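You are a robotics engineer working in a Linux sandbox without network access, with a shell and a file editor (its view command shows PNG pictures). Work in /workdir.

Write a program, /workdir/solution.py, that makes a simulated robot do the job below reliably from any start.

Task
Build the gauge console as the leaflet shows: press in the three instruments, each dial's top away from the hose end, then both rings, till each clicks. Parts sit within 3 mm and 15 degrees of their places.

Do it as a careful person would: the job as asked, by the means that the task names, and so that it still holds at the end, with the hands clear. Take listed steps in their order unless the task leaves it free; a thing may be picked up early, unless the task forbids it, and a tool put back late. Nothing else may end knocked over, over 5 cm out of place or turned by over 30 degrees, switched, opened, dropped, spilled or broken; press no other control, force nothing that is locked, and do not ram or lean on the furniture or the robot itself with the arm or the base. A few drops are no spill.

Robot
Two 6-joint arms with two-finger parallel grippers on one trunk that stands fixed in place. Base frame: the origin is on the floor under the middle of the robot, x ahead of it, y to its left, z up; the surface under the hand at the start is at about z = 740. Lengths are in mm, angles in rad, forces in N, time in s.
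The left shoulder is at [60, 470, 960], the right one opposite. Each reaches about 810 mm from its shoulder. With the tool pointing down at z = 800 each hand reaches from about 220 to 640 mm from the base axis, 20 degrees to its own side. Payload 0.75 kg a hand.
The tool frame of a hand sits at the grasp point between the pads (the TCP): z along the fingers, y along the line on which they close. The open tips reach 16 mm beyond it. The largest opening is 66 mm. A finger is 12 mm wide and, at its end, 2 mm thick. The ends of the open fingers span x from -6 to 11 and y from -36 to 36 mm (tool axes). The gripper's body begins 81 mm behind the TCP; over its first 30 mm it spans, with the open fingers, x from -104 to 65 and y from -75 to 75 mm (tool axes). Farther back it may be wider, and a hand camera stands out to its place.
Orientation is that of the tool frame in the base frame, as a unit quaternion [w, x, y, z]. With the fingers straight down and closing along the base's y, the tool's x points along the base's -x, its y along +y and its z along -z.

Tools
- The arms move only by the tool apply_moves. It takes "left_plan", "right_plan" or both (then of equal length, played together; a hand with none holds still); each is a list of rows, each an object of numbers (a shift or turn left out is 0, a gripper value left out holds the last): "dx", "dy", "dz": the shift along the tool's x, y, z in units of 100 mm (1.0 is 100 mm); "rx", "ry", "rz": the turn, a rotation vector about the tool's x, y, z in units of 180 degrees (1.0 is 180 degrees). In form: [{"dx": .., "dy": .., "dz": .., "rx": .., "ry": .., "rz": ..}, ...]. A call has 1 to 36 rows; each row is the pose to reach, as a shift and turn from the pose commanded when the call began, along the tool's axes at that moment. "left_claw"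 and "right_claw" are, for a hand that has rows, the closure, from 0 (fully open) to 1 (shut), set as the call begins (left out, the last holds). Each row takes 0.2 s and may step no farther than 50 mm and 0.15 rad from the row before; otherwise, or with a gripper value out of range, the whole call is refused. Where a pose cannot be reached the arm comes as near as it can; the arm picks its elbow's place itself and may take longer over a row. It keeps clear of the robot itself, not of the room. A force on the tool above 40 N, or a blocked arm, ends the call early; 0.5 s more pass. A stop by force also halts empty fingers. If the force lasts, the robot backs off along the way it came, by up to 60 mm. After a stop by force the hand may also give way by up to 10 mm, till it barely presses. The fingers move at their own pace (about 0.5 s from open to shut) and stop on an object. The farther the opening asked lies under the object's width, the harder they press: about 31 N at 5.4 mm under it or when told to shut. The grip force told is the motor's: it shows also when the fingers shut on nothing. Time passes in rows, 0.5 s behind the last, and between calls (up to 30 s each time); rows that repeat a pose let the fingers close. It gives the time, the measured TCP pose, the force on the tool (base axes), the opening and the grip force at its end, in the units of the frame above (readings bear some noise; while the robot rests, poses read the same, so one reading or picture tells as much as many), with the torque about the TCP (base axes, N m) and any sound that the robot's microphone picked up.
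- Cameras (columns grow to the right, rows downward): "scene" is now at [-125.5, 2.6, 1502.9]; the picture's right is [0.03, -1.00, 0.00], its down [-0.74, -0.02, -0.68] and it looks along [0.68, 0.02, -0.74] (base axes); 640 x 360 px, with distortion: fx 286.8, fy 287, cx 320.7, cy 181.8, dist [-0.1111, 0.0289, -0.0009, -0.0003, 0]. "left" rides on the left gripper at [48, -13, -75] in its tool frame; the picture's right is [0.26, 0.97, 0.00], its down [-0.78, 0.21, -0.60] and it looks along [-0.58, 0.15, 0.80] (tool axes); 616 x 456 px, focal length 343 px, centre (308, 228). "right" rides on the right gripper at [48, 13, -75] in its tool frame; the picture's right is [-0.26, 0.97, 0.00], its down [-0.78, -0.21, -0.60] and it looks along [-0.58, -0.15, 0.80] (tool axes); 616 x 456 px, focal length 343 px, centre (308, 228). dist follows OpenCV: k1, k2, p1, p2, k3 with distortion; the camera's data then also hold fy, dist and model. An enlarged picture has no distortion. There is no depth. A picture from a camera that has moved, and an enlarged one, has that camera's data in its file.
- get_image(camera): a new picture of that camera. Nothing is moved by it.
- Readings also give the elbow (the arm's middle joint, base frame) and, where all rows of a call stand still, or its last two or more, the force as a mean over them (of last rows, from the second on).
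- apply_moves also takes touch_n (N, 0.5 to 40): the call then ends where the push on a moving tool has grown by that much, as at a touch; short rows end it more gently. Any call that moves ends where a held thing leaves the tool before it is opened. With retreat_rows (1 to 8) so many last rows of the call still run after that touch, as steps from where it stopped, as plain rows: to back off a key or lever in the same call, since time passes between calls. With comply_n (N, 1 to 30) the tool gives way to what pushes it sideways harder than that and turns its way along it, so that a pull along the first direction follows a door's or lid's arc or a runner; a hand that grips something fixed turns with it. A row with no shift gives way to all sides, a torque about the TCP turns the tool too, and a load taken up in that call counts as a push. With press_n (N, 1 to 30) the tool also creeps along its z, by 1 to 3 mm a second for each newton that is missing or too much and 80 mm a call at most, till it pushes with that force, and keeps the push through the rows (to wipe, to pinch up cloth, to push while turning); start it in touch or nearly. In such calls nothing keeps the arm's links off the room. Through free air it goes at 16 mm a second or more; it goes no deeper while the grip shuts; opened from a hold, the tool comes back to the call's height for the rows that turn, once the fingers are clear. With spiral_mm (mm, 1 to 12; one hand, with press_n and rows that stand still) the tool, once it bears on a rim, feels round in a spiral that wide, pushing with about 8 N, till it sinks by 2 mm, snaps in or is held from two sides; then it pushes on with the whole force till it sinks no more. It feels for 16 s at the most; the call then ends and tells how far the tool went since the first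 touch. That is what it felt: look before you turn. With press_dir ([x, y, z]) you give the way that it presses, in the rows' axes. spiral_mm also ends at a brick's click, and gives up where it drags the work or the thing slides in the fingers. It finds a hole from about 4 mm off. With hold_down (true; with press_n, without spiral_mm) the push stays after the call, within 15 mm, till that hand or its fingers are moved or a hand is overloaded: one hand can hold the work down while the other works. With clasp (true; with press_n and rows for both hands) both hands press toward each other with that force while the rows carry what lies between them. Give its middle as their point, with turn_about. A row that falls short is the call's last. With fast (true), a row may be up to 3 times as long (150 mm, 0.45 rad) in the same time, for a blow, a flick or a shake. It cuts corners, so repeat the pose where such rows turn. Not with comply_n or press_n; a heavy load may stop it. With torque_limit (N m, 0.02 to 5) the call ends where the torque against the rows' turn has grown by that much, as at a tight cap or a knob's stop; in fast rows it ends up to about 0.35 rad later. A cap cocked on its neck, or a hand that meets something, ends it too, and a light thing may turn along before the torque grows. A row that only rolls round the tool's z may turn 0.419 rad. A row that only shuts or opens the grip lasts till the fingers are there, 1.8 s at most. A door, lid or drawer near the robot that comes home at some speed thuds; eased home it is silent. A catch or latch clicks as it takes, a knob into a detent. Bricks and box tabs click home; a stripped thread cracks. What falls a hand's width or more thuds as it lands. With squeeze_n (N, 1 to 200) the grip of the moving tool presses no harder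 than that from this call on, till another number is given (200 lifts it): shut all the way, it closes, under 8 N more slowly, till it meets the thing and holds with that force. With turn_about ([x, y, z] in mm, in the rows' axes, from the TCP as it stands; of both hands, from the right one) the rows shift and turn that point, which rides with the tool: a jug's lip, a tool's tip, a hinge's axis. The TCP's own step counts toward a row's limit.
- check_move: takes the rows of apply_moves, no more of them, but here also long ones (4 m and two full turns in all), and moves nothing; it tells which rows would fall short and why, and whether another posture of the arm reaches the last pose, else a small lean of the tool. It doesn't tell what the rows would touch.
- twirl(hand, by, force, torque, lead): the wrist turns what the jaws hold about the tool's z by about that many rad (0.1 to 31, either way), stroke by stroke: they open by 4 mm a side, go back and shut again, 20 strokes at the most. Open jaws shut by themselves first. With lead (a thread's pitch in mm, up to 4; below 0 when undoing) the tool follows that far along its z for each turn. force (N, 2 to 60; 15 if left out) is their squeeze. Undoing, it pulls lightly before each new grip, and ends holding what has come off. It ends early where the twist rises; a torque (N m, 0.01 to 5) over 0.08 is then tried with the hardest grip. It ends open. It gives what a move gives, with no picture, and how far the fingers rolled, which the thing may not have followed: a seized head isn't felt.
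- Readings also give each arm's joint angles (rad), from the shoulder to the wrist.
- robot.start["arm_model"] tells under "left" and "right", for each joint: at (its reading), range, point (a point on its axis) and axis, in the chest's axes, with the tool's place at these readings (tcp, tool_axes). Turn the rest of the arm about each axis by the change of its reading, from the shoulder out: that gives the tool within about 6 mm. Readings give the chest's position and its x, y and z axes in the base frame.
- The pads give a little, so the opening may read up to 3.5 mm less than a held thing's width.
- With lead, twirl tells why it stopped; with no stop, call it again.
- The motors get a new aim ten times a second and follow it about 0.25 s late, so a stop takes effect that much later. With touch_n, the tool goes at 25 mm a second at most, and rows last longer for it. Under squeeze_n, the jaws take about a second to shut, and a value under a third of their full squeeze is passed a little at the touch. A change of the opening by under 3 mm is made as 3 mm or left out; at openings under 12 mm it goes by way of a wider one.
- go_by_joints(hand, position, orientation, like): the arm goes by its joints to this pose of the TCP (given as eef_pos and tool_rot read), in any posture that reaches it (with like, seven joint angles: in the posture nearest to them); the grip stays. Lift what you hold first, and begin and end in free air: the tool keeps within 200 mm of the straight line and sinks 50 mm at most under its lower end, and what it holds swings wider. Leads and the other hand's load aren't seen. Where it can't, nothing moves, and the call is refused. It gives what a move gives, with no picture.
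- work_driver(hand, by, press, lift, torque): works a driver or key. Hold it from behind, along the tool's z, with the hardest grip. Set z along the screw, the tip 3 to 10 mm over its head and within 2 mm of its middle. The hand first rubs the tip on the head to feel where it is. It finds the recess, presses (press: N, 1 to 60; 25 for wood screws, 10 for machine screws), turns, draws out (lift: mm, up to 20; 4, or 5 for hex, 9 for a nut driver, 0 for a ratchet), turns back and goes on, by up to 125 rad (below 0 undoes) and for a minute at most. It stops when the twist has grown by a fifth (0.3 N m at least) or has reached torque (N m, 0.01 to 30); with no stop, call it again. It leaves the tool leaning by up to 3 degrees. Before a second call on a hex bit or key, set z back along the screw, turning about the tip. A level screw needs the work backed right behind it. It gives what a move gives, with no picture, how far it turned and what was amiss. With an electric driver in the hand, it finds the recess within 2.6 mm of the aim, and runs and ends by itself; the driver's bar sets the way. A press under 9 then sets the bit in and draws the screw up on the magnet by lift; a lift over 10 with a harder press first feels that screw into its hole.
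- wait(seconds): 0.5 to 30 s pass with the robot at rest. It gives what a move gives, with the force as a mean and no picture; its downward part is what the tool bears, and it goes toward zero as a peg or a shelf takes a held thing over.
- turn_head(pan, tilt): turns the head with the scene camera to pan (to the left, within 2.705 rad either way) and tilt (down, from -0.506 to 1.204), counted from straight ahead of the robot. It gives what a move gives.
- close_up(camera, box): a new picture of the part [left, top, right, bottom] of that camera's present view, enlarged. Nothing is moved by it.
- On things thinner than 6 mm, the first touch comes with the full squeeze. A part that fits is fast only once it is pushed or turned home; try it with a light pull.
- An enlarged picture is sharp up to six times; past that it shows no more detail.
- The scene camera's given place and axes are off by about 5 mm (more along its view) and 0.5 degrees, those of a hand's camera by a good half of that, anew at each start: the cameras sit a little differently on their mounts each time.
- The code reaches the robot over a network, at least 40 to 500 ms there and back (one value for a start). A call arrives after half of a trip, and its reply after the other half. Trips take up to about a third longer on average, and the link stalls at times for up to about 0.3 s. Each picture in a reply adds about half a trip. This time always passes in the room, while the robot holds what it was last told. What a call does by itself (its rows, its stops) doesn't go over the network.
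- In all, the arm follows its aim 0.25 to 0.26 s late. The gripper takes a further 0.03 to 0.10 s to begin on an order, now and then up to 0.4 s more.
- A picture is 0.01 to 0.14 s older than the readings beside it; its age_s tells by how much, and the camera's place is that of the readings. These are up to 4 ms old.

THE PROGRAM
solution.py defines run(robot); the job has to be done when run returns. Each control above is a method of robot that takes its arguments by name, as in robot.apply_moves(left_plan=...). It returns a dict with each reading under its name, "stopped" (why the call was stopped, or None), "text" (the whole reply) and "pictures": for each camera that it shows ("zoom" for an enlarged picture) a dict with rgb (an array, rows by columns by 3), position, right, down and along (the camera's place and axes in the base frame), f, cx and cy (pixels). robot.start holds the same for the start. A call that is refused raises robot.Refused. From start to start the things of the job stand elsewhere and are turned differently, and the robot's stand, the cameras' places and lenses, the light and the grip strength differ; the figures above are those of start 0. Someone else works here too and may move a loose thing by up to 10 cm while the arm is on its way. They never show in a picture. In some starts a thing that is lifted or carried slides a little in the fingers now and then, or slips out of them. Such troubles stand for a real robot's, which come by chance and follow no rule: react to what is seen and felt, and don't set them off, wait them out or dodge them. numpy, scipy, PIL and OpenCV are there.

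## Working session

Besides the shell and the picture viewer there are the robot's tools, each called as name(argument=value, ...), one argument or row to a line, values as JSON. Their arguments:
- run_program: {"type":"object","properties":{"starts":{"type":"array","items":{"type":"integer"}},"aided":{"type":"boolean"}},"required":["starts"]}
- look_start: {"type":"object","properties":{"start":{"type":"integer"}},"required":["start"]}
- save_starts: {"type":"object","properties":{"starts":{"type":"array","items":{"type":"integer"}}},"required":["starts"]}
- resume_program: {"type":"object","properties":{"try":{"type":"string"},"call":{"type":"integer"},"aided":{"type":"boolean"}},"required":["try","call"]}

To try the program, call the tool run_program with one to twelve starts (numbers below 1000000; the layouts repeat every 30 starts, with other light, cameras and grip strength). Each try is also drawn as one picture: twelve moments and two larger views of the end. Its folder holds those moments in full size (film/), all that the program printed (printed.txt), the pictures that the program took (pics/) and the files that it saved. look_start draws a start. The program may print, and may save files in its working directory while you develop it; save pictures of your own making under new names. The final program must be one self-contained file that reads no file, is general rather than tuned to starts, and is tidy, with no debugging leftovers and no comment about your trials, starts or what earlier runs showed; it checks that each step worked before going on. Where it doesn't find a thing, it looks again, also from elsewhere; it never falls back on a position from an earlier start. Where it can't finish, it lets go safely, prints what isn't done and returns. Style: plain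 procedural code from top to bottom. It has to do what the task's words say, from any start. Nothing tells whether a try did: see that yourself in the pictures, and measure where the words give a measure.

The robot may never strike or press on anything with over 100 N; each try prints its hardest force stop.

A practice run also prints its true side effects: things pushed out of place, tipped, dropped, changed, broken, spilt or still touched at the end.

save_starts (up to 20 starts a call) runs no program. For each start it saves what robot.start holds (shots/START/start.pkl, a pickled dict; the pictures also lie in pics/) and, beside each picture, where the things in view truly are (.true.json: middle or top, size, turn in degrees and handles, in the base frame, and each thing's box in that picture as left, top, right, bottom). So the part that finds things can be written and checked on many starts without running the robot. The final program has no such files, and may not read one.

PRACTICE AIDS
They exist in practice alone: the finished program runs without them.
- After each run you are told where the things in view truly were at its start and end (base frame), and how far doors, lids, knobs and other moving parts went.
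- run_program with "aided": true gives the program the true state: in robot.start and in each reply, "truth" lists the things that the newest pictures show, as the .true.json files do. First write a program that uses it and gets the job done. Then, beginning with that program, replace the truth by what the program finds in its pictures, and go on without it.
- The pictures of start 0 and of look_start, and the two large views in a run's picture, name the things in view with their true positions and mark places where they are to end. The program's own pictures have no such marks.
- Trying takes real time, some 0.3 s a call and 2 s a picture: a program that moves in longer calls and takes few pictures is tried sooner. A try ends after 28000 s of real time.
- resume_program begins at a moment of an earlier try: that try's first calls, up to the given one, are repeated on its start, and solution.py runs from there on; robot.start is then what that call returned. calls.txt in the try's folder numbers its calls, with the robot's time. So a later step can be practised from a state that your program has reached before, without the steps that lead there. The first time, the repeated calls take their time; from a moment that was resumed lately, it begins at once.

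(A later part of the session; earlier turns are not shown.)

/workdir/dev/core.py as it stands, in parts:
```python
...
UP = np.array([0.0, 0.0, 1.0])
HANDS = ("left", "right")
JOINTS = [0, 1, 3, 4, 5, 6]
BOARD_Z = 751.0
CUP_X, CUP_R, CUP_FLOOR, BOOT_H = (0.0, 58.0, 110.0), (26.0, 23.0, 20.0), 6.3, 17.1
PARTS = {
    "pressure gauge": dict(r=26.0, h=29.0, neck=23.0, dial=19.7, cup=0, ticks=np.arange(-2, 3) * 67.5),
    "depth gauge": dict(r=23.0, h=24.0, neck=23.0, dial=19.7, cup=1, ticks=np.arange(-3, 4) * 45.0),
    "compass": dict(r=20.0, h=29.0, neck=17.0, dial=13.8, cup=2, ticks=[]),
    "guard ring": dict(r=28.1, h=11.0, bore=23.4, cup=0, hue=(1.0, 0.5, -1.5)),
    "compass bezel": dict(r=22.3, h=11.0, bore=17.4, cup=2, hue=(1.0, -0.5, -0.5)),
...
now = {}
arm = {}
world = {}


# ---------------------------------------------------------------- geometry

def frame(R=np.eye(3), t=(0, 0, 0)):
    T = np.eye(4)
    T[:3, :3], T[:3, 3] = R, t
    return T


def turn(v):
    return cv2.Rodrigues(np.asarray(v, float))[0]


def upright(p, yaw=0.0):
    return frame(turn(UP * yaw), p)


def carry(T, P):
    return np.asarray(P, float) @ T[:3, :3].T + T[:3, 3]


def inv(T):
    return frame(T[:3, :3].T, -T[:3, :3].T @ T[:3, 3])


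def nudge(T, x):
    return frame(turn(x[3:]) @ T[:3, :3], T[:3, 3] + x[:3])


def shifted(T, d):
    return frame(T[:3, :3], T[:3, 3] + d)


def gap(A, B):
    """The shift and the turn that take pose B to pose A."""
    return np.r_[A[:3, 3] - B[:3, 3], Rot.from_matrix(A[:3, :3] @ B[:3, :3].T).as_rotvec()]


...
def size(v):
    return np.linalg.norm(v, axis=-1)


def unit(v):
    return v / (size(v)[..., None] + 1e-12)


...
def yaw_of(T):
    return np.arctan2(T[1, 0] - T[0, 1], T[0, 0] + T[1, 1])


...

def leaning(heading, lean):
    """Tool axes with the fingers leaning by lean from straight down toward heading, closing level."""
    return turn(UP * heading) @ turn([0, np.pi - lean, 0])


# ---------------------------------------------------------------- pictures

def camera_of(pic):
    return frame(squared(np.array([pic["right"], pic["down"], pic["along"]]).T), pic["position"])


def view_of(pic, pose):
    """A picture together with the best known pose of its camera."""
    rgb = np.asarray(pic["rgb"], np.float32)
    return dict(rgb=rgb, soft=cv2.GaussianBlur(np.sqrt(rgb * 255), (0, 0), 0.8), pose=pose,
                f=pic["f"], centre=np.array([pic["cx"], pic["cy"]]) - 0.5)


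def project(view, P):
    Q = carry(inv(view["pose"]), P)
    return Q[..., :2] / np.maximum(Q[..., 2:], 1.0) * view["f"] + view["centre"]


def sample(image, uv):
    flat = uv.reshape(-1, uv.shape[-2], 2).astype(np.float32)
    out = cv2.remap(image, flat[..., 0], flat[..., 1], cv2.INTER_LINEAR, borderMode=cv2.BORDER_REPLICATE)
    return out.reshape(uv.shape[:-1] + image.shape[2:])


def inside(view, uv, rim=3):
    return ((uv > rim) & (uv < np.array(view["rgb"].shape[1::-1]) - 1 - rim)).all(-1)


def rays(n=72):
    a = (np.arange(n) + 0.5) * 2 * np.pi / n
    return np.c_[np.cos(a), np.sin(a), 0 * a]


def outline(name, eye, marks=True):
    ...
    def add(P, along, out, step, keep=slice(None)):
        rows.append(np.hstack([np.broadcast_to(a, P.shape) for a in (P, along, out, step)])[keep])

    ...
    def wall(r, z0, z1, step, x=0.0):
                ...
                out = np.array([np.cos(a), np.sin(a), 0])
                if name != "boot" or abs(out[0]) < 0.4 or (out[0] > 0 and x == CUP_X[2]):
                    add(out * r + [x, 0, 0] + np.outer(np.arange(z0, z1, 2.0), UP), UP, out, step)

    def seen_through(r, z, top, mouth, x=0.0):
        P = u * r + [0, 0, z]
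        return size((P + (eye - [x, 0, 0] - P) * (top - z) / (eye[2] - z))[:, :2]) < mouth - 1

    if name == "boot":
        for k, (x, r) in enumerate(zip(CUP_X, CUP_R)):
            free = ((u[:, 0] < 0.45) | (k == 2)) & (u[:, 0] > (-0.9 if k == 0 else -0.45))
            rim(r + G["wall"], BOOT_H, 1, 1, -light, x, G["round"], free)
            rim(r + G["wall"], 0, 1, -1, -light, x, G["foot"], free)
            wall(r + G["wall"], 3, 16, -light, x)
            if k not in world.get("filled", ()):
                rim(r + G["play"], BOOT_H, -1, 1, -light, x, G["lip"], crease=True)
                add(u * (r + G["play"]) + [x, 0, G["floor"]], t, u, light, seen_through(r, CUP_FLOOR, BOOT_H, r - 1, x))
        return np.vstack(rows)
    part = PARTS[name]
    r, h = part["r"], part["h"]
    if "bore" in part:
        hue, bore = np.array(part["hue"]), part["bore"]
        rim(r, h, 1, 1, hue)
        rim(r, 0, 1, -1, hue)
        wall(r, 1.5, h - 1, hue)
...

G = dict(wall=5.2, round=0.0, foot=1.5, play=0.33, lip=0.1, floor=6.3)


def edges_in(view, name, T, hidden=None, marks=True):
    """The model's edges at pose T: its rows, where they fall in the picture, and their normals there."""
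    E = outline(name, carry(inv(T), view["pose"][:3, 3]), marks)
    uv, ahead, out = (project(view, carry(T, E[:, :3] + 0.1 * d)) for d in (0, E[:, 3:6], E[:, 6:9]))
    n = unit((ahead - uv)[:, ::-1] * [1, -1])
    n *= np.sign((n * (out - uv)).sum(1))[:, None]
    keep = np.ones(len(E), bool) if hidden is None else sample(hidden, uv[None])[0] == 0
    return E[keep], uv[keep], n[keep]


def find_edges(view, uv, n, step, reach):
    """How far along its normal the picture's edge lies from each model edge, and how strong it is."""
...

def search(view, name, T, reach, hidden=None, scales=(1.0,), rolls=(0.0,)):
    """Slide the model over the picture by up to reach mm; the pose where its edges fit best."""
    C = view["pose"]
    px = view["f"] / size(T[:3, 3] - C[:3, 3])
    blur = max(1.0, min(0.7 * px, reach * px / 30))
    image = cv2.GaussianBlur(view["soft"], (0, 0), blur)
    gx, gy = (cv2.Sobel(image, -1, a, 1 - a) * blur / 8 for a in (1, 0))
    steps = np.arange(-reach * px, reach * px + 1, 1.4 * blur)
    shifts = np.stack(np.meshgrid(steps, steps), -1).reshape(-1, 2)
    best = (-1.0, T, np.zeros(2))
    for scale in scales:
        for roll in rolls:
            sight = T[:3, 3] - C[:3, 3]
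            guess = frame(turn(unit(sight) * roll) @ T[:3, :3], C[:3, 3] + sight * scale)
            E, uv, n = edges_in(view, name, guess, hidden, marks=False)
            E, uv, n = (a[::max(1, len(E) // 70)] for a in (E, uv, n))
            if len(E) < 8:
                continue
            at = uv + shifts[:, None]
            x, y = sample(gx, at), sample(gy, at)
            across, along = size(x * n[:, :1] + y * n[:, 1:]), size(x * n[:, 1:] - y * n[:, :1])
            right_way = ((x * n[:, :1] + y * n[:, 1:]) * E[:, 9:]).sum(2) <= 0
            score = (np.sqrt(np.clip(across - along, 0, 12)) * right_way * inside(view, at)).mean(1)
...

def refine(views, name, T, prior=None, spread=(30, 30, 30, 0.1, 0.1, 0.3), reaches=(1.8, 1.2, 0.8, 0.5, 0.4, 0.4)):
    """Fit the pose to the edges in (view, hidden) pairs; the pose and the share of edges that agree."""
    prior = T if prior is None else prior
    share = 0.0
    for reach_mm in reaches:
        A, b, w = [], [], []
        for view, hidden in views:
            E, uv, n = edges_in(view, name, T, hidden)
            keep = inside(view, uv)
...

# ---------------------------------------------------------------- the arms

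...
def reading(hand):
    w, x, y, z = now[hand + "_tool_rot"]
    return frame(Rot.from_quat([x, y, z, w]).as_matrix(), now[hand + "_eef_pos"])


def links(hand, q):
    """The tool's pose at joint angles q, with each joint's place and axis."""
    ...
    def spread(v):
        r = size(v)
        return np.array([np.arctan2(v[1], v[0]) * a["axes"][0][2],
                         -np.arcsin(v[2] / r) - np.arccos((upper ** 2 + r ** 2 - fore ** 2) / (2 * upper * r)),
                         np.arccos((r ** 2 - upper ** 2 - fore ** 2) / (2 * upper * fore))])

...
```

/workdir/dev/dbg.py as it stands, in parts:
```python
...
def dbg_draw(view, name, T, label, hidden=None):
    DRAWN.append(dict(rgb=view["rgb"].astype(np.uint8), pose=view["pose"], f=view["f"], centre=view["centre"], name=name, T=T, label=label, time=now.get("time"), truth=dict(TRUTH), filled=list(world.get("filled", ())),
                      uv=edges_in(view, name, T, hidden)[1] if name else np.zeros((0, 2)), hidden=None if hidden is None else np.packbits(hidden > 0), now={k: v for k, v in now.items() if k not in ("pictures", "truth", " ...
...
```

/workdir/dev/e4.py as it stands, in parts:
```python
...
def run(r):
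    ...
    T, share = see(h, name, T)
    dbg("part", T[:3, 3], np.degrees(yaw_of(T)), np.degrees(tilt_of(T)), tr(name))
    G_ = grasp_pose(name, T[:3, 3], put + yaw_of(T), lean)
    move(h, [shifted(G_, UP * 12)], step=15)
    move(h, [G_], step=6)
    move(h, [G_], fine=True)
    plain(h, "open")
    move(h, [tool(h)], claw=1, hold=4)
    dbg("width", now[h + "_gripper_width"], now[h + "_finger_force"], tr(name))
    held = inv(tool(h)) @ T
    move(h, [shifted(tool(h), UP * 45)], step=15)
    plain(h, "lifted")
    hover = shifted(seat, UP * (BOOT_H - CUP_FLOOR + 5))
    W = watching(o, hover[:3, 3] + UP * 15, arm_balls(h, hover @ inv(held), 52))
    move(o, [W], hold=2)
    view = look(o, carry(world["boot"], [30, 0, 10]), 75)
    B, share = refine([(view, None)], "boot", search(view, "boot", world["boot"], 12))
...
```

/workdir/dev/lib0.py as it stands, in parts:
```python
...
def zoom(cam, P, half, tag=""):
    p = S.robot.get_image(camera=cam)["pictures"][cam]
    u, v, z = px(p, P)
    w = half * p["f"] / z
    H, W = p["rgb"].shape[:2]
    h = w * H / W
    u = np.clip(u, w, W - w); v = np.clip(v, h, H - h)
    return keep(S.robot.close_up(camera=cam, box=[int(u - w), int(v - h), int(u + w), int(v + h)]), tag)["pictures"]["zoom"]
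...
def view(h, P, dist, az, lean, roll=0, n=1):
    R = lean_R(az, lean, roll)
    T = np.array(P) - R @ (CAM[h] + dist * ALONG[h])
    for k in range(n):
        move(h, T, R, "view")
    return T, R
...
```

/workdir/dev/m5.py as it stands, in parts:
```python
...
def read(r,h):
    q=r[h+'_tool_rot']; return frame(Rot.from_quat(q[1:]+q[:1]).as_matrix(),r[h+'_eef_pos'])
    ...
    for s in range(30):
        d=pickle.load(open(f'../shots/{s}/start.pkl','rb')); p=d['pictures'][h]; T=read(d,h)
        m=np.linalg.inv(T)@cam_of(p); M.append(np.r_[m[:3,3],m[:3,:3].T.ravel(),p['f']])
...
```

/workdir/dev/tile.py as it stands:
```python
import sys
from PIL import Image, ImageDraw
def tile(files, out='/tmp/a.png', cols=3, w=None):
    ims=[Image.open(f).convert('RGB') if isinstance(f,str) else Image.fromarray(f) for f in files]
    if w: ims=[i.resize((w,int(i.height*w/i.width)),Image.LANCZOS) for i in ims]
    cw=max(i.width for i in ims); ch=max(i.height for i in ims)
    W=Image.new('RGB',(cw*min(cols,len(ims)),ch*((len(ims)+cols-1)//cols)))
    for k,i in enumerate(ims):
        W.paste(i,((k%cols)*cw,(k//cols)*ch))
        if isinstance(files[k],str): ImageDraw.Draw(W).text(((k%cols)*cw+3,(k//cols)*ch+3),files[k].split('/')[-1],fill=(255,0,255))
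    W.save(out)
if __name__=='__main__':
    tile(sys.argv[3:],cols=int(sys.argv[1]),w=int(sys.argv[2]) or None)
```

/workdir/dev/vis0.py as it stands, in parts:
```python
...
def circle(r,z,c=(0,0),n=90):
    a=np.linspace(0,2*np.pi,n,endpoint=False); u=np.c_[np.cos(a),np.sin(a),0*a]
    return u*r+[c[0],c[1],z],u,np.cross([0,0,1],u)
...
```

```bash
cd /workdir/dev; ls ../runs | tail -2; grep -v "get_image" ../runs/011*/dbg.txt | cut -c8-250 | tr -s ' '
```

```text
010_start1
011_start1
start w [-4.8 4.7 -0.9 0.07 -0.01 0.02] tau [ 0.03 1.74 2.29 0.04 1.34 -0.01] lag [0. 0. 0. 0. 0. 0.] q [0. 0. 0. 0. 0. 0.] ([525.0, 20.0, 778.0], -91.0, 1)
0 w [-1.7 2.6 6.3 0.04 -0.03 0.01] tau [-0.42 -3.53 -1.39 -0.2 0.08 -0.01] lag [ 1. 8. 22. -0. 0. 3.] q [-1. 12. -9. 6. 9. -3.] ([524.0, 20.0, 773.0], -90.0, 0)
1 w [ 2.8 -2.2 15.5 0.12 0.01 0.01] tau [ -0.29 -10.49 -6.52 -0.37 -1.78 -0.03] lag [ 2. 30. 29. 3. 16. 4.] q [-2. 10. -3. 10. 2. -3.] ([524.0, 20.0, 772.0], -90.0, 0)
2 w [ 3.7 -2.2 18. -0.13 -0.07 0.02] tau [ -0.71 -12.44 -7.82 -0.37 -2.3 0.04] lag [ 3. 45. 45. 2. 18. 6.] q [-3. 14. -7. 17. 8. -5.] ([523.0, 20.0, 772.0], -90.0, 1)
 ! apply_moves None [] {'heard': 'snap'}
3 w [ 7.3 -5.3 24.3 -0.02 -0.13 0.02] tau [ -0.94 -17.28 -11.39 -0.62 -3.59 -0. ] lag [ 6. 57. 57. -1. 28. 12.] q [ -6. 22. -7. 25. 8. -12.] ([523.0, 20.0, 771.0], -90.0, 0)
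4 w [11.1 -9.3 26.6 0. -0.32 0. ] tau [ -0.83 -19.86 -13.94 -0.8 -4.89 -0.07] lag [ 6. 77. 64. 2. 41. 18.] q [ -6. 23. -1. 27. 3. -17.] ([523.0, 21.0, 770.0], -90.0, 0)
5 w [11.6 -9.3 33.5 -0.15 -0.46 -0.09] tau [ -0.96 -24.54 -16.69 -0.94 -5.68 -0.14] lag [ 7. 96. 73. 3. 49. 25.] q [ -7. 23. 3. 31. 3. -24.] ([523.0, 21.0, 769.0], -90.0, 0)
0 w [ 8.7 -6.4 27. 0.03 -0.53 0.02] tau [ -1.07 -19.55 -13.08 -0.96 -4.32 -0.11] lag [ 7. 75. 62. -3. 39. 26.] q [ -7. 24. 1. 32. 5. -25.] ([523.0, 21.0, 769.0], -90.0, 0)
-2 w [ 5.6 -4.5 16.6 0.14 -0.04 0.01] tau [ -0.51 -11.85 -7.92 -0.48 -2.48 -0.04] lag [ 5. 33. 41. -2. 19. 16.] q [ -5. 26. -3. 22. 8. -16.] ([523.0, 21.0, 769.0], -90.0, 0)
-4 w [ 1.8 -1.9 5.8 0.2 0.06 0.04] tau [ 0. -4. -2.65 -0.16 -0.73 -0.01] lag [ 2. -2. 10. -4. 11. 8.] q [-2. 23. 4. 14. -0. -7.] ([523.0, 21.0, 770.0], -90.0, 0)
 ! apply_moves None [] {'heard': 'pop'}
-6 w [-4.4 3.7 -4.7 0.11 0.08 0.01] tau [ 0.32 4.17 3.48 0.18 1.54 -0.01] lag [ -1. -42. 1. -2. -12. 1.] q [ 1. 23. -13. -1. 6. -1.] ([525.0, 18.0, 775.0], -90.0, 0)
pull w [-3.8 3.6 -4.6 0.26 0.19 0. ] tau [ 0.1 4.2 3.49 0.1 1.63 -0.04] lag [ -2. -55. -8. -8. -16. 4.] q [ 2. 21. -13. 0. 3. -4.] ([526.0, 18.0, 777.0], -90.0, 2)
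pull w [-2.9 2. -3.9 0.28 0.25 -0.04] tau [ 0.46 3.49 2.78 0.16 1.3 -0.07] lag [ -2. -70. -3. -10. -18. 6.] q [ 2. 21. -27. -2. -1. -6.] ([528.0, 16.0, 783.0], -92.0, 15)
pull w [ 1.9 -3.6 -6.9 0.25 0.24 0.01] tau [ 0.77 4.23 1.82 0.25 0.22 -0.02] lag [ -6. -85. 1. -3. -16. 3.] q [ 6. 21. -41. -14. -10. -3.] ([531.0, 12.0, 789.0], -94.0, 27)
cpu 0.24
```

```bash
cd /workdir/dev; cat > fit_fingers.py <<'E'
import pickle,sys,numpy as np
import core
from core import *
np.set_printoptions(precision=2,suppress=True,linewidth=200)
V=[]
for s in range(30):
    st=pickle.load(open(f'../shots/{s}/start.pkl','rb')); core.now.update(st)
    for h in HANDS:
        p=st['pictures'][h]; V.append((h,view_of(p,inv(reading(h))@camera_of(p)),st[h+'_gripper_width']))
print('f',np.percentile([v['f'] for h,v,w in V],[0,50,100]),'mount sd',np.std([v['pose'][:3,3] for h,v,w in V if h=='left'],0), set(w for h,v,w in V))
P=np.array([17,-1,7,.24,.24,2,.2])
def model(P):
    zt,x0,x1,s0,s1,th,so=P; rows=[]
    for s in (-1,1):
        for a,b,out,k in (((x1,s*(33+th),zt),(s1,s*so,-1),(0,s,.3),np.arange(1,20,1.)),((x0,s*33,zt),(1,0,0),(0,0,1),np.linspace(.15,.85,8)*(x1-x0)),((x0,s*33,zt),(-s0,0,-1),(-1,0,0),np.arange(1,20,1.))):
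            for t in k: rows.append(np.r_[np.array(a)+t*np.array(b),b,out,-1,-1,-1])
    return np.array(rows)
core.outline=lambda name,eye,marks=True: model(P)
Ts=[search(v,'f',upright((0,0,0)),6) for h,v,w in V]
Ts=[frame(np.eye(3),T[:3,3]) for T in Ts]
for it in range(5):
    sh=[]
    for i,(h,v,w) in enumerate(V):
        Ts[i],s=refine([(v,None)],'f',Ts[i],prior=np.eye(4),spread=(4,4,4,.005,.005,.005),reaches=(3,2,1.2,.8,.5) if it<2 else (1,.5,.4)); sh.append(s)
    obs=[]
    for (h,v,w),T,s in zip(V,Ts,sh):
        E,uv,n=edges_in(v,'f',T); d,st=find_edges(v,uv,n,E[:,9:],5 if it<2 else 3); obs.append((uv+n*d[:,None],n,(st>5)*(s>.3)))
    good=[i for i,s in enumerate(sh) if s>.3]
    def res(x):
        M=model(x[:7])[:,:3]; out=[]
        for k,i in enumerate(good):
            T=shifted(Ts[i],x[7+3*k:10+3*k]); o=obs[i]
            r=((project(V[i][1],carry(T,M))-o[0])*o[1]).sum(1)*o[2]
            out+=[r/np.sqrt(1+r*r),T[:3,3]/4]
        out.append(np.mean([Ts[i][:3,3]+x[7+3*k:10+3*k] for k,i in enumerate(good)],0)*20)
        return np.concatenate(out)
    x=least_squares(res,np.r_[P,np.zeros(3*len(good))],max_nfev=4).x; P=x[:7]
    for k,i in enumerate(good): Ts[i]=shifted(Ts[i],x[7+3*k:10+3*k])
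    t=np.array([Ts[i][:3,3] for i in good]); print(P,len(good),'share',np.percentile(sh,[5,25,50]),'sd',t.std(0),'max',abs(t).max(0))
for hh in HANDS: print(hh,np.mean([Ts[i][:3,3] for i in good if V[i][0]==hh],0))
from tile import tile
ims=[]
for i in (0,1,6,7):
    im=V[i][1]['rgb'].astype(np.uint8).copy()
    for q in edges_in(V[i][1],'f',Ts[i])[1]: cv2.circle(im,(int(q[0]*16),int(q[1]*16)),20,(255,0,255),-1,cv2.LINE_AA,4)
    ims.append(im[80:330])
tile(ims,cols=2,w=800)
E
python3 fit_fingers.py
```

```text
f [342.7 342.7 342.7] mount sd [0.44 0.54 0.16] {65.9, 66.0, 66.1}
[18.79 -1.15  7.6   0.21  0.22  1.6   0.34] 60 share [0.44 0.54 0.58] sd [2.33 1.69 2.42] max [7.18 4.76 5.47]
[18.38 -1.33  7.81  0.2   0.21  1.3   0.4 ] 60 share [0.54 0.71 0.73] sd [2.33 1.67 2.52] max [7.2  4.74 5.77]
[18.14 -1.42  7.83  0.2   0.21  1.44  0.41] 60 share [0.56 0.74 0.76] sd [2.33 1.67 2.51] max [7.19 4.78 5.8 ]
[17.71 -1.58  7.83  0.21  0.21  1.92  0.42] 60 share [0.66 0.74 0.76] sd [2.35 1.68 2.43] max [7.2  4.84 5.85]
[17.53 -1.74  7.83  0.21  0.21  2.16  0.42] 60 share [0.67 0.75 0.77] sd [2.41 1.7  2.39] max [7.24 4.9  6.06]
left [-0.03  0.55 -0.01]
right [ 0.03 -0.45  0.01]
```

View /tmp/a.png

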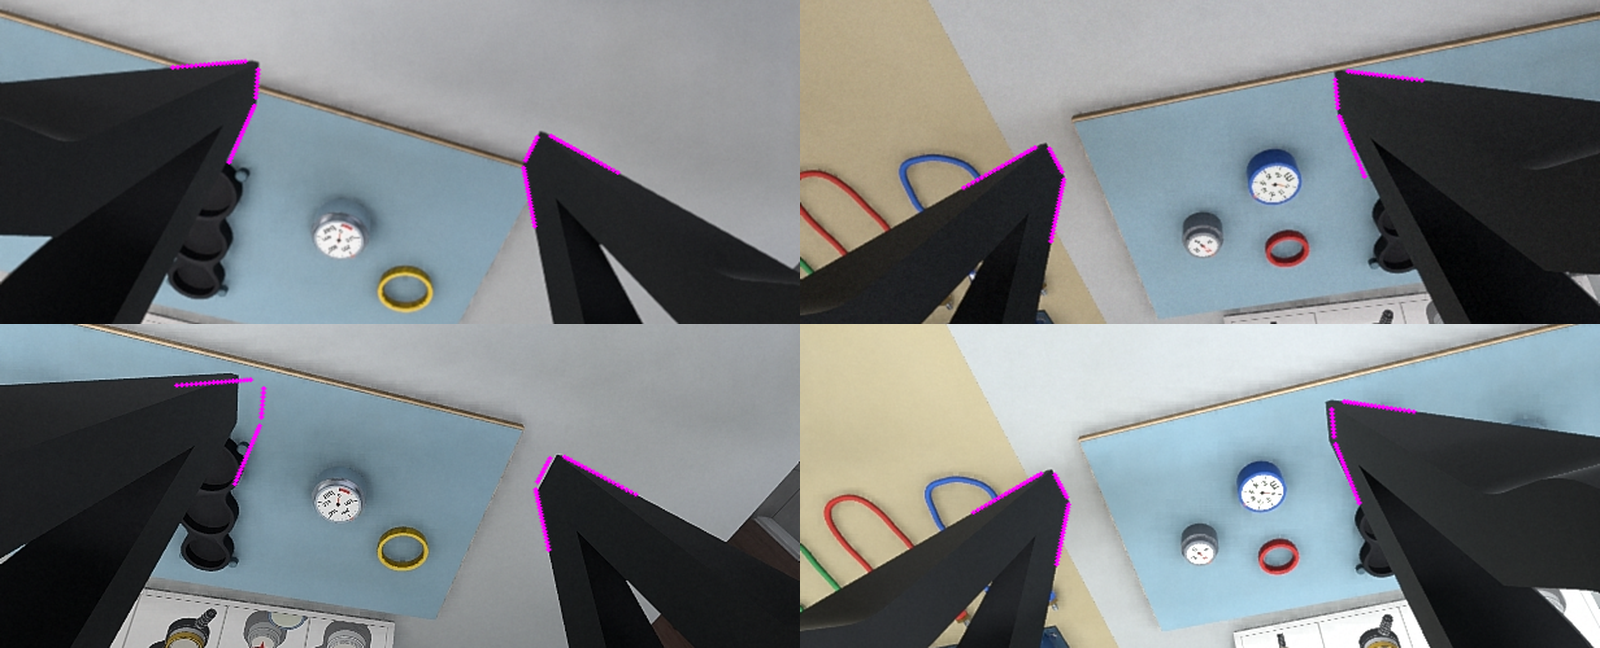

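```bash
cd /workdir/dev; python3 - <<'E'
import json,glob,pickle,numpy as np
import core
from core import *
np.set_printoptions(precision=2,suppress=True,linewidth=200)
d=pickle.load(open('../runs/008_start1/log.pkl','rb')); core.arm.update(d['arm'])
fs=sorted(glob.glob('../runs/008_start1/pics/*zoom.json'))
Z=iter(fs)
for i,(m,a,r) in enumerate(d['log']):
    if 'left_eef_pos' in r: core.now.update(r)
    if m=='close_up':
        p=json.load(open(next(Z))); h=a['camera']
        g=gap(camera_of(p)@inv(arm[h]['mount']),reading(h))
        if i<40: print(i,h[0],g[:3],g[3:]*1e3,p['position'],now[h+'_eef_pos'],p['age_s'], list(r)[:4] if i<6 else '')
E
```

```text
4 l [ 0.45  0.2  -0.22] [0.14 0.1  0.13] [419.0, 105.8, 977.2] [470.6, 78.4, 909.5] 0.019 ['stopped', 'text', '1.21 times; it has an f, cx and cy of its own', 'truth']
6 l [ 0.31  0.23 -0.4 ] [ 1.2  -0.6  -1.46] [381.1, 29.5, 909.1] [460.6, 20.1, 869.4] 0.029 
8 l [ 0.74  0.38 -0.55] [ 1.82  0.65 -0.08] [490.2, 179.8, 919.9] [526.6, 114.4, 870.9] 0.037 
10 l [ 0.49 -0.07 -0.62] [ 0.59 -0.31 -0.94] [442.0, 98.1, 863.4] [508.4, 50.3, 828.0] 0.039 
13 r [-0.89 -0.36  0.02] [-0.26 -1.23  0.44] [425.4, -74.0, 980.6] [477.0, -42.8, 914.2] 0.021 
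15 r [-1.51 -0.97  0.26] [-1.52 -2.92  0.48] [493.5, -164.4, 914.7] [528.2, -93.9, 869.8] 0.021 
17 r [-0.79 -0.32  0.2 ] [-0.44  0.15  0.15] [393.9, -4.5, 910.4] [470.4, 6.2, 864.5] 0.033 
19 r [-1.49 -0.51 -0.17] [ 0.13 -1.4   0.95] [456.2, -86.6, 877.4] [524.0, -37.9, 842.8] 0.032 
23 l [ 0.15  0.36 -0.5 ] [ 0.03 -0.83 -0.77] [440.3, 118.4, 876.1] [518.9, 135.6, 837.2] 0.034 
32 r [-1.6  -1.4   0.47] [ 0.85 -4.06 -0.6 ] [565.1, -188.8, 953.5] [552.2, -109.4, 912.6] 0.022 
35 r [-1.65 -1.4   0.39] [ 1.06 -3.94 -0.06] [565.1, -188.6, 953.3] [552.2, -109.2, 912.5] 0.035 
37 r [-1.66 -1.4   0.5 ] [ 1.1  -3.79  0.06] [565.1, -188.6, 953.3] [552.2, -109.2, 912.4] 0.022 
39 r [-1.57 -1.4   0.4 ] [ 1.12 -3.72  0.16] [565.1, -188.5, 953.2] [552.1, -109.1, 912.4] 0.019 
```

```bash
cd /workdir/dev; python3 - <<'E'
import json,glob,pickle,numpy as np
import core
from core import *
np.set_printoptions(precision=2,suppress=True,linewidth=200)
out={h:[] for h in HANDS}
for s in range(2,12):
    d=pickle.load(open(f'../runs/009_start{s}/log.pkl','rb')); core.arm.update(d['arm'])
    Z=iter(sorted(glob.glob(f'../runs/009_start{s}/pics/*zoom.json')))
    for i,(m,a,r) in enumerate(d['log']):
        if 'left_eef_pos' in r: core.now.update(r)
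        if m=='close_up':
            p=json.load(open(next(Z))); h=a['camera']
            if h=='scene': continue
            F=links(h,np.array(now[h+'_joint angles'])[JOINTS])[0]
            out[h].append((s,inv(reading(h))@camera_of(p),inv(F)@camera_of(p),inv(F)@reading(h)))
for h in HANDS:
    M=out[h][0][1]
    for k,n in ((1,'cam-read'),(2,'cam-fk'),(3,'read-fk')):
        G=np.array([gap(o[k],out[h][0][k]) for o in out[h]]); S=np.array([o[0] for o in out[h]])
        w=np.vstack([G[S==s]-G[S==s].mean(0) for s in set(S)]); b=np.array([G[S==s].mean(0) for s in set(S)])
        print(h,n,'within',w.std(0)*[1,1,1,1e3,1e3,1e3],'between',b.std(0)*[1,1,1,1e3,1e3,1e3])
    print(np.round(np.mean([o[1] for o in out[h]],0)[:3],4).tolist())
E
```

```text
left cam-read within [0.27 0.22 0.19 0.9  0.76 0.89] between [0.31 0.47 0.19 0.96 1.02 1.11]
left cam-fk within [0.36 0.32 0.27 0.78 0.87 1.03] between [0.25 0.44 0.3  0.9  0.96 1.08]
left read-fk within [0.26 0.37 0.29 0.92 0.9  1.19] between [0.18 0.13 0.16 0.35 0.39 0.37]
[[0.2555, -0.7761, -0.5766, 48.3712], [0.9668, 0.2049, 0.1526, -12.8521], [-0.0003, -0.5964, 0.8027, -74.8385]]
right cam-read within [0.35 0.28 0.25 0.86 0.77 0.83] between [0.56 0.87 0.39 0.72 1.13 1.07]
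right cam-fk within [0.45 0.34 0.34 0.82 0.86 0.91] between [0.61 0.87 0.36 0.85 1.18 1.09]
right read-fk within [0.38 0.35 0.3  1.07 1.03 0.9 ] between [0.16 0.18 0.2  0.42 0.45 0.4 ]
[[-0.2562, -0.7754, -0.5772, 48.3188], [0.9666, -0.2056, -0.1528, 13.0225], [-0.0002, -0.5971, 0.8022, -73.6814]]
```

```bash
cd /workdir/dev; cp core.py core_old.py; python3 - <<'E'
s=open('core.py').read()
a=s.index('# ---------------------------------------------------------------- the arms')
vis=s[:a]
vis=vis.replace('''G = dict(wall=5.2, round=0.0, foot=1.5, play=0.33, lip=0.1, floor=6.3)


''','')
vis=vis.replace('rim(r + G["wall"], BOOT_H, 1, 1, -light, x, G["round"], free)','rim(r + CUP_WALL, BOOT_H, 1, 1, -light, x, 0.0, free)')
vis=vis.replace('rim(r + G["wall"], 0, 1, -1, -light, x, G["foot"], free)','rim(r + CUP_WALL, 0, 1, -1, -light, x, 1.5, free)')
vis=vis.replace('wall(r + G["wall"], 3, 16, -light, x)','wall(r + CUP_WALL, 3, 16, -light, x)')
vis=vis.replace('if k not in world.get("filled", ()):','if k not in [PARTS[done]["cup"] for done in fitted]:')
vis=vis.replace('rim(r + G["play"], BOOT_H, -1, 1, -light, x, G["lip"], crease=True)','rim(r + 0.33, BOOT_H, -1, 1, -light, x, 0.1, crease=True)')
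vis=vis.replace('add(u * (r + G["play"]) + [x, 0, G["floor"]]','add(u * (r + 0.33) + [x, 0, CUP_FLOOR]')
vis=vis.replace('CUP_X, CUP_R, CUP_FLOOR, BOOT_H = (0.0, 58.0, 110.0), (26.0, 23.0, 20.0), 6.3, 17.1','CUP_X, CUP_R = (0.0, 58.0, 110.0), (26.0, 23.0, 20.0)\nCUP_WALL, CUP_FLOOR, BOOT_H = 5.2, 6.3, 17.1')
vis=vis.replace('world = {}\n','world = {}\nloose = {}\nfitted = []\n')
vis=vis.replace('''    if name == "boot":
        for k,''','''    if name == "fingers":
        run_ = np.arange(1.0, 20.0)[:, None]
        for side in (-1, 1):
            add([7.8, side * 35.1, 17.5] + run_ * [0.21, side * 0.42, -1], [0.21, side * 0.42, -1], [0, side, 0.3], -light)
            add([-1.7, side * 33, 17.5] + run_ * [-0.21, 0, -1], [-0.21, 0, -1], [-1, 0, 0], -light)
            add([-1.0, side * 33, 17.5] + run_[::2] * [0.4, 0, 0], [1, 0, 0], UP, -light)
        return np.vstack(rows)
    if name == "boot":
        for k,''')
vis=vis.replace('''def leaning(heading, lean):
    """Tool axes with the fingers leaning by lean from straight down toward heading, closing level."""
    return turn(UP * heading) @ turn([0, np.pi - lean, 0])''','''def leaning(heading, lean):
    """Tool axes with the fingers leaning by lean from straight down toward heading, closing level."""
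    angles = np.stack(np.broadcast_arrays(heading, np.pi - lean), -1)
    return Rot.from_euler("ZY", angles.reshape(-1, 2)).as_matrix().reshape(angles.shape[:-1] + (3, 3))''')
# no masks
vis=vis.replace('def edges_in(view, name, T, hidden=None, marks=True):','def edges_in(view, name, T, marks=True):')
vis=vis.replace('''    keep = np.ones(len(E), bool) if hidden is None else sample(hidden, uv[None])[0] == 0
    return E[keep], uv[keep], n[keep]''','''    return E, uv, n''')
vis=vis.replace('def search(view, name, T, reach, hidden=None, scales','def search(view, name, T, reach, scales').replace('edges_in(view, name, guess, hidden, marks=False)','edges_in(view, name, guess, marks=False)')
a=vis.index('def refine(')
vis=vis[:a]+'''def refine(view, name, T, prior, spread, reaches=(1.8, 1.2, 0.8, 0.5, 0.4, 0.4)):
    """Fit the pose to the picture's edges, held to prior by spread; the pose and the share of edges that agree."""
    share, pull = 0.0, np.diag(1 / np.square(spread))
    for reach_mm in reaches:
        E, uv, n = edges_in(view, name, T)
        E, uv, n = (a[inside(view, uv)] for a in (E, uv, n))
        if len(E) < 20:
            return T, 0.0
        reach = max(2.0, reach_mm * view["f"] / size(T[:3, 3] - view["pose"][:3, 3]))
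        d, strength = find_edges(view, uv, n, E[:, 9:], reach)
        tiny = np.diag([0.01] * 3 + [0.0005] * 3)
        A = np.array([((project(view, carry(nudge(T, x), E[:, :3])) - uv) * n).sum(1) / x.sum() for x in tiny]).T / reach
        b, w, x = d / reach, np.clip((strength - 1.5) / 6, 0, 1), np.zeros(6)
        for width in (0.8, 0.5, 0.3, 0.25, 0.25):
            k = w / (1 + ((b - A @ x) / width) ** 2) ** 2 / 0.4 ** 2
            x = np.linalg.solve(A.T * k @ A + pull, A.T * k @ b + pull @ gap(prior, T))
        T = nudge(T, x)
        share = np.mean((abs(b - A @ x) < 0.5) * (w > 0.2))
    return T, share


def dial_top(view, name, T, within):
    """The pose turned by up to within so that its x points at the orange mark on the rim, and how plain the mark is."""
    part, u = PARTS[name], rays(180)
    P = u[None] * (part["dial"] + np.array([0.6, 1.1, 1.6]))[:, None, None] + UP * part["h"]
    rgb = sample(view["rgb"], project(view, carry(T, P)))
    orange = ((rgb[..., 0] - rgb[..., 2]) / (rgb.max(2) + 20)).mean(0)
    orange = cv2.GaussianBlur(np.tile(orange, 3)[None], (0, 0), 1.5)[0, 180:360] - np.median(orange)
    orange *= u[:, 0] >= np.cos(within)
    mark = u[orange.argmax()]
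    middle = (u * (np.maximum(orange - 0.6 * orange.max(), 0) * (u @ mark > 0.9))[:, None]).sum(0)
    return T @ upright((0, 0, 0), np.arctan2(middle[1], middle[0])), orange.max()


def fit_part(view, name, guess, reach, spread, within=np.pi):
    """The part's pose in the picture, sought within reach mm and within rad of guess; None if it is not there."""
    T = search(view, name, guess, reach)
    T, share = refine(view, name, T, guess, np.r_[spread[:5], 0.001], reaches=(2.5, 1.8, 1.2, 0.8))
    plain = 1.0
    if "dial" in PARTS[name]:
        T, plain = dial_top(view, name, T, within)
        guess = guess @ upright((0, 0, 0), yaw_of(inv(guess) @ T))
        T = T if plain > 0.1 else T @ upright((0, 0, 0), -yaw_of(inv(guess) @ T))
    T, share = refine(view, name, T, guess, np.r_[spread[:5], 0.03], reaches=(1.2, 0.8, 0.5, 0.4))
    dbg_draw(view, name, T, "%s %.2f %.2f" % (name[:8], share, plain))
    return T if share > 0.3 and (plain > 0.1 or within < 1) else None


def from_above(view, middle, z):
    """The picture redrawn as a map of the level z around middle, and the place of each of its cells."""
    x, y = np.meshgrid(np.arange(-230, 230, CELL), np.arange(-420, 420, CELL), indexing="ij")
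    P = np.stack([x + middle[0], y + middle[1], np.full(x.shape, z)], -1)
    return sample(view["rgb"], project(view, P)), P


def band(image, inner, outer):
    """The mean of a map over a ring round each cell."""
    r = size(np.stack(np.meshgrid(*[np.arange(-25, 26) * CELL] * 2), -1))
    weight = np.clip(np.minimum(r - inner, outer - r) / CELL + 0.5, 0, 1).astype(np.float32)
    return cv2.filter2D(image, -1, weight / weight.sum())


def spot_boot(view, middle):
    """The rough pose of the boot on the map, hose end first, and how well its shape matches."""
    rgb, P = from_above(view, middle, BOARD_Z + 9)
    dark = np.clip(1.5 - 3 * rgb.max(2) / np.median(rgb.max(2)), 0, 1).astype(np.float32)
    cells = np.stack(np.meshgrid(*[np.arange(-74, 75) * CELL] * 2, [0], indexing="ij"), -1)[:, :, 0]
    dark, best = cv2.copyMakeBorder(dark, *[74] * 4, cv2.BORDER_CONSTANT, value=0), (0.0, None)
    for yaw in np.radians(np.arange(0, 360, 5)):
        Q = carry(upright((35, 0, 0), -yaw), cells)
        shape = (abs(Q[..., 1]) < 7) & (abs(Q[..., 0] + 40) < 25)
        for x, r in zip(CUP_X, CUP_R):
            shape |= size(Q - [x, 0, 0]) < r + CUP_WALL + 2
        near = cv2.dilate(shape.astype(np.uint8), np.ones((13, 13))) > shape
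        score = cv2.matchTemplate(dark, (shape / shape.sum() - near / near.sum()).astype(np.float32), cv2.TM_CCORR)
        if score.max() > best[0]:
            best = (score.max(), upright(P.reshape(-1, 3)[score.argmax()] - 9 * UP, yaw) @ upright((-35, 0, 0)))
    return best[::-1]


def spot_board(view, boot):
    """The board that the boot lies on: its corners and its colour."""
    rgb, P = from_above(view, boot[:3, 3], BOARD_Z)
    rgb = cv2.GaussianBlur(rgb, (0, 0), 1.5)
    away = size(carry(inv(boot @ BOOT_MIDDLE), P) * [0.55, 1, 0])
    colour = np.median(rgb[(away > 50) & (away < 60)], 0)
    tint = np.log((rgb[..., 1] + 5) / (rgb[..., 0] + 5)) - np.log((colour[1] + 5) / (colour[0] + 5))
    same = cv2.morphologyEx((abs(tint) < 0.09).astype(np.uint8), cv2.MORPH_OPEN, np.ones((7, 7)))
    same[away < 45] = 1
    labels = cv2.connectedComponents(same)[1]
    cells = P[labels == labels.flat[away.argmin()]]
    return cv2.boxPoints(cv2.minAreaRect(cells[:, :2].astype(np.float32))), colour


def on_board(P):
    """How far inside the board's edge each place lies."""
    corners = world["board"]
    inward = unit(np.roll(corners, -1, 0) - corners)[:, ::-1] * [-1, 1]
    return ((P[..., None, :2] - corners) * inward).sum(-1).min(-1)


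def spot_part(view, name):
    """The rough place of a part on the map, and how well its colours and shape match."""
    part = PARTS[name]
    rgb, P = from_above(view, world["boot"][:3, 3], BOARD_Z + part["h"])
    red, green, blue = np.log((rgb + 15) / (world["colour"] + 15)).astype(np.float32).transpose(2, 0, 1)
    yellow = np.clip((green - blue) / 0.6, 0, 1)
    if "bore" in part:
        paint = yellow if name == "guard ring" else np.clip((red - green - 0.4) / 0.7, 0, 1)
        score = band(paint, part["bore"], part["r"]) - band(paint, -2, 9) - band(paint, part["r"] + 9, part["r"] + 14)
    else:
        white = np.clip(np.minimum(red / 0.25, (red - blue) / 0.15), 0, 1) * (blue > -0.15)
        navy = np.clip((blue - green) / 0.25, 0, 1)
        face = np.minimum(band(white, -2, 12), band(white, part["dial"] - 5, part["dial"] - 1.5))
        rim = band(navy, 20.5, 23)
        score = np.minimum(face, 2 * rim) if name == "depth gauge" else face - 2 * rim
        score -= band(white, part["neck"] - 0.5, part["neck"] + 3) + band(white, 30, 35)
    score[on_board(P) < -50] = 0
    return P.reshape(-1, 3)[score.argmax()] - UP * part["h"], score.max()


CELL = 1.5
BOOT_MIDDLE = upright((55, 0, 10))


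'''
open('vis.py','w').write(vis)
E
cat > t_scene.py <<'E'
import pickle,time,numpy as np
import vis
from vis import *
vis.dbg_draw=lambda v,n,T,l: out.append(l)
np.set_printoptions(precision=1,suppress=True,linewidth=200)
for s in range(2,12):
    D=pickle.load(open(f'../runs/009_start{s}/log.pkl','rb'))['drawn']
    V=[dict(rgb=d['rgb'].astype(np.float32),soft=cv2.GaussianBlur(np.sqrt(d['rgb'].astype(np.float32)*255),(0,0),.8),pose=d['pose'],f=d['f'],centre=d['centre']) for d in D[:4]]
    t=time.time()
    B,sc=spot_boot(V[0],(560,0)); t=time.time()-t
    B2,sh=refine(V[2],'boot',B,B,(20,20,.01,1e-4,1e-4,.2),reaches=(5,4,3,2,1.2,.8))
    world['boot']=B; world['board'],world['colour']=spot_board(V[0],B)
    print(s,B[:2,3],np.degrees(yaw_of(B)).round(),'%.2f'%sc,'%.1fs'%t,world['board'].min(0).round(),world['board'].max(0).round(),on_board(B[:3,3]).round(),end=' | ')
    for n in PARTS:
        p,sc=spot_part(V[0],n); out=[]
        T=fit_part(V[2] if p[1]>20 else V[3],n,upright(p),5,(10,10,.01,1e-4,1e-4))
        print(p[:2].astype(int),'%.2f'%sc,out[0][9:],None if T is None else int(np.degrees(yaw_of(T))),end=' ')
    print()
E
python3 t_scene.py | tr -s ' '
```

```text
2 [521.5 12. ] 0.0 0.73 0.5s [ 427. -264.] [698. 286.] 95.0 | [527 136] 0.82 0.59 0.43 49 [ 507 -108] 0.90 0.79 0.70 -64 [ 560 -181] 0.74 .72 0.50 29 [582 214] 0.93 0.49 1.00 0 [ 600 -102] 0.84 0.68 1.00 0 
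3 [518.5 22.5] 0.0 0.71 0.5s [ 420. -254.] [699. 299.] 95.0 | [527 147] 0.75 0.56 0.34 48 [503 -97] 0.80 0.76 0.73 -65 [ 554 -169] 0.75 .69 0.49 29 [582 223] 0.93 0.52 1.00 0 [596 -91] 0.87 0.76 1.00 0 
4 [532. 16.5] 0.0 0.68 0.4s [ 434. -262.] [712. 294.] 96.0 | [536 141] 0.74 0.37 0.13 41 [ 519 -103] 0.87 0.87 0.73 -64 [ 572 -178] 0.71 .86 0.46 29 [593 220] 0.94 0.80 1.00 0 [614 -97] 0.88 0.94 1.00 0 
5 [532. 24.] 0.0 0.68 0.5s [ 431. -255.] [713. 305.] 98.0 | [534 150] 0.73 0.72 0.52 50 [518 -99] 0.77 0.87 0.88 -64 [ 570 -171] 0.74 .72 0.56 29 [591 229] 0.94 0.73 1.00 0 [612 -90] 0.93 0.82 1.00 0 
6 [521.5 18. ] 0.0 0.70 0.4s [ 425. -256.] [700. 294.] 96.0 | [525 142] 0.74 0.64 0.51 50 [ 507 -100] 0.87 0.85 0.83 -64 [ 558 -175] 0.73 .78 0.53 29 [582 222] 0.94 0.69 1.00 0 [600 -94] 0.88 0.92 1.00 0 
7 [521.5 18. ] 0.0 0.69 0.4s [ 423. -259.] [703. 297.] 96.0 | [528 144] 0.75 0.34 0.14 40 [ 507 -100] 0.87 0.72 0.69 -65 [ 558 -175] 0.73 .70 0.44 28 [585 222] 0.95 0.66 1.00 0 [600 -96] 0.88 0.86 1.00 0 
8 [515.5 15. ] 0.0 0.71 0.4s [ 420. -259.] [692. 289.] 95.0 | [521 138] 0.75 0.63 0.44 49 [ 503 -103] 0.80 0.86 0.82 -65 [ 554 -178] 0.70 .66 0.51 29 [576 217] 0.94 0.40 1.00 0 [596 -99] 0.90 0.89 1.00 0 
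9 [520. 22.5] 0.0 0.70 0.4s [ 424. -254.] [696. 300.] 96.0 | [525 148] 0.75 0.41 0.23 48 [506 -96] 0.78 0.91 0.87 -65 [ 557 -172] 0.74 .69 0.52 29 [582 226] 0.93 0.65 1.00 0 [599 -93] 0.89 0.89 1.00 0 
10 [517. 18.] 0.0 0.69 0.4s [ 421. -258.] [696. 294.] 94.0 | [522 142] 0.73 0.62 0.49 50 [ 506 -102] 0.83 0.83 0.78 -64 [ 557 -174] 0.71 .70 0.50 29 [578 220] 0.94 0.53 1.00 0 [599 -96] 0.89 0.82 1.00 0 
11 [527.5 15. ] 0.0 0.67 0.4s [ 430. -261.] [704. 292.] 98.0 | [533 141] 0.77 0.59 0.53 49 [ 513 -103] 0.86 0.83 0.78 -65 [ 564 -178] 0.70 .75 0.58 29 [588 219] 0.94 0.55 1.00 0 [608 -99] 0.90 0.84 1.00 0 
```

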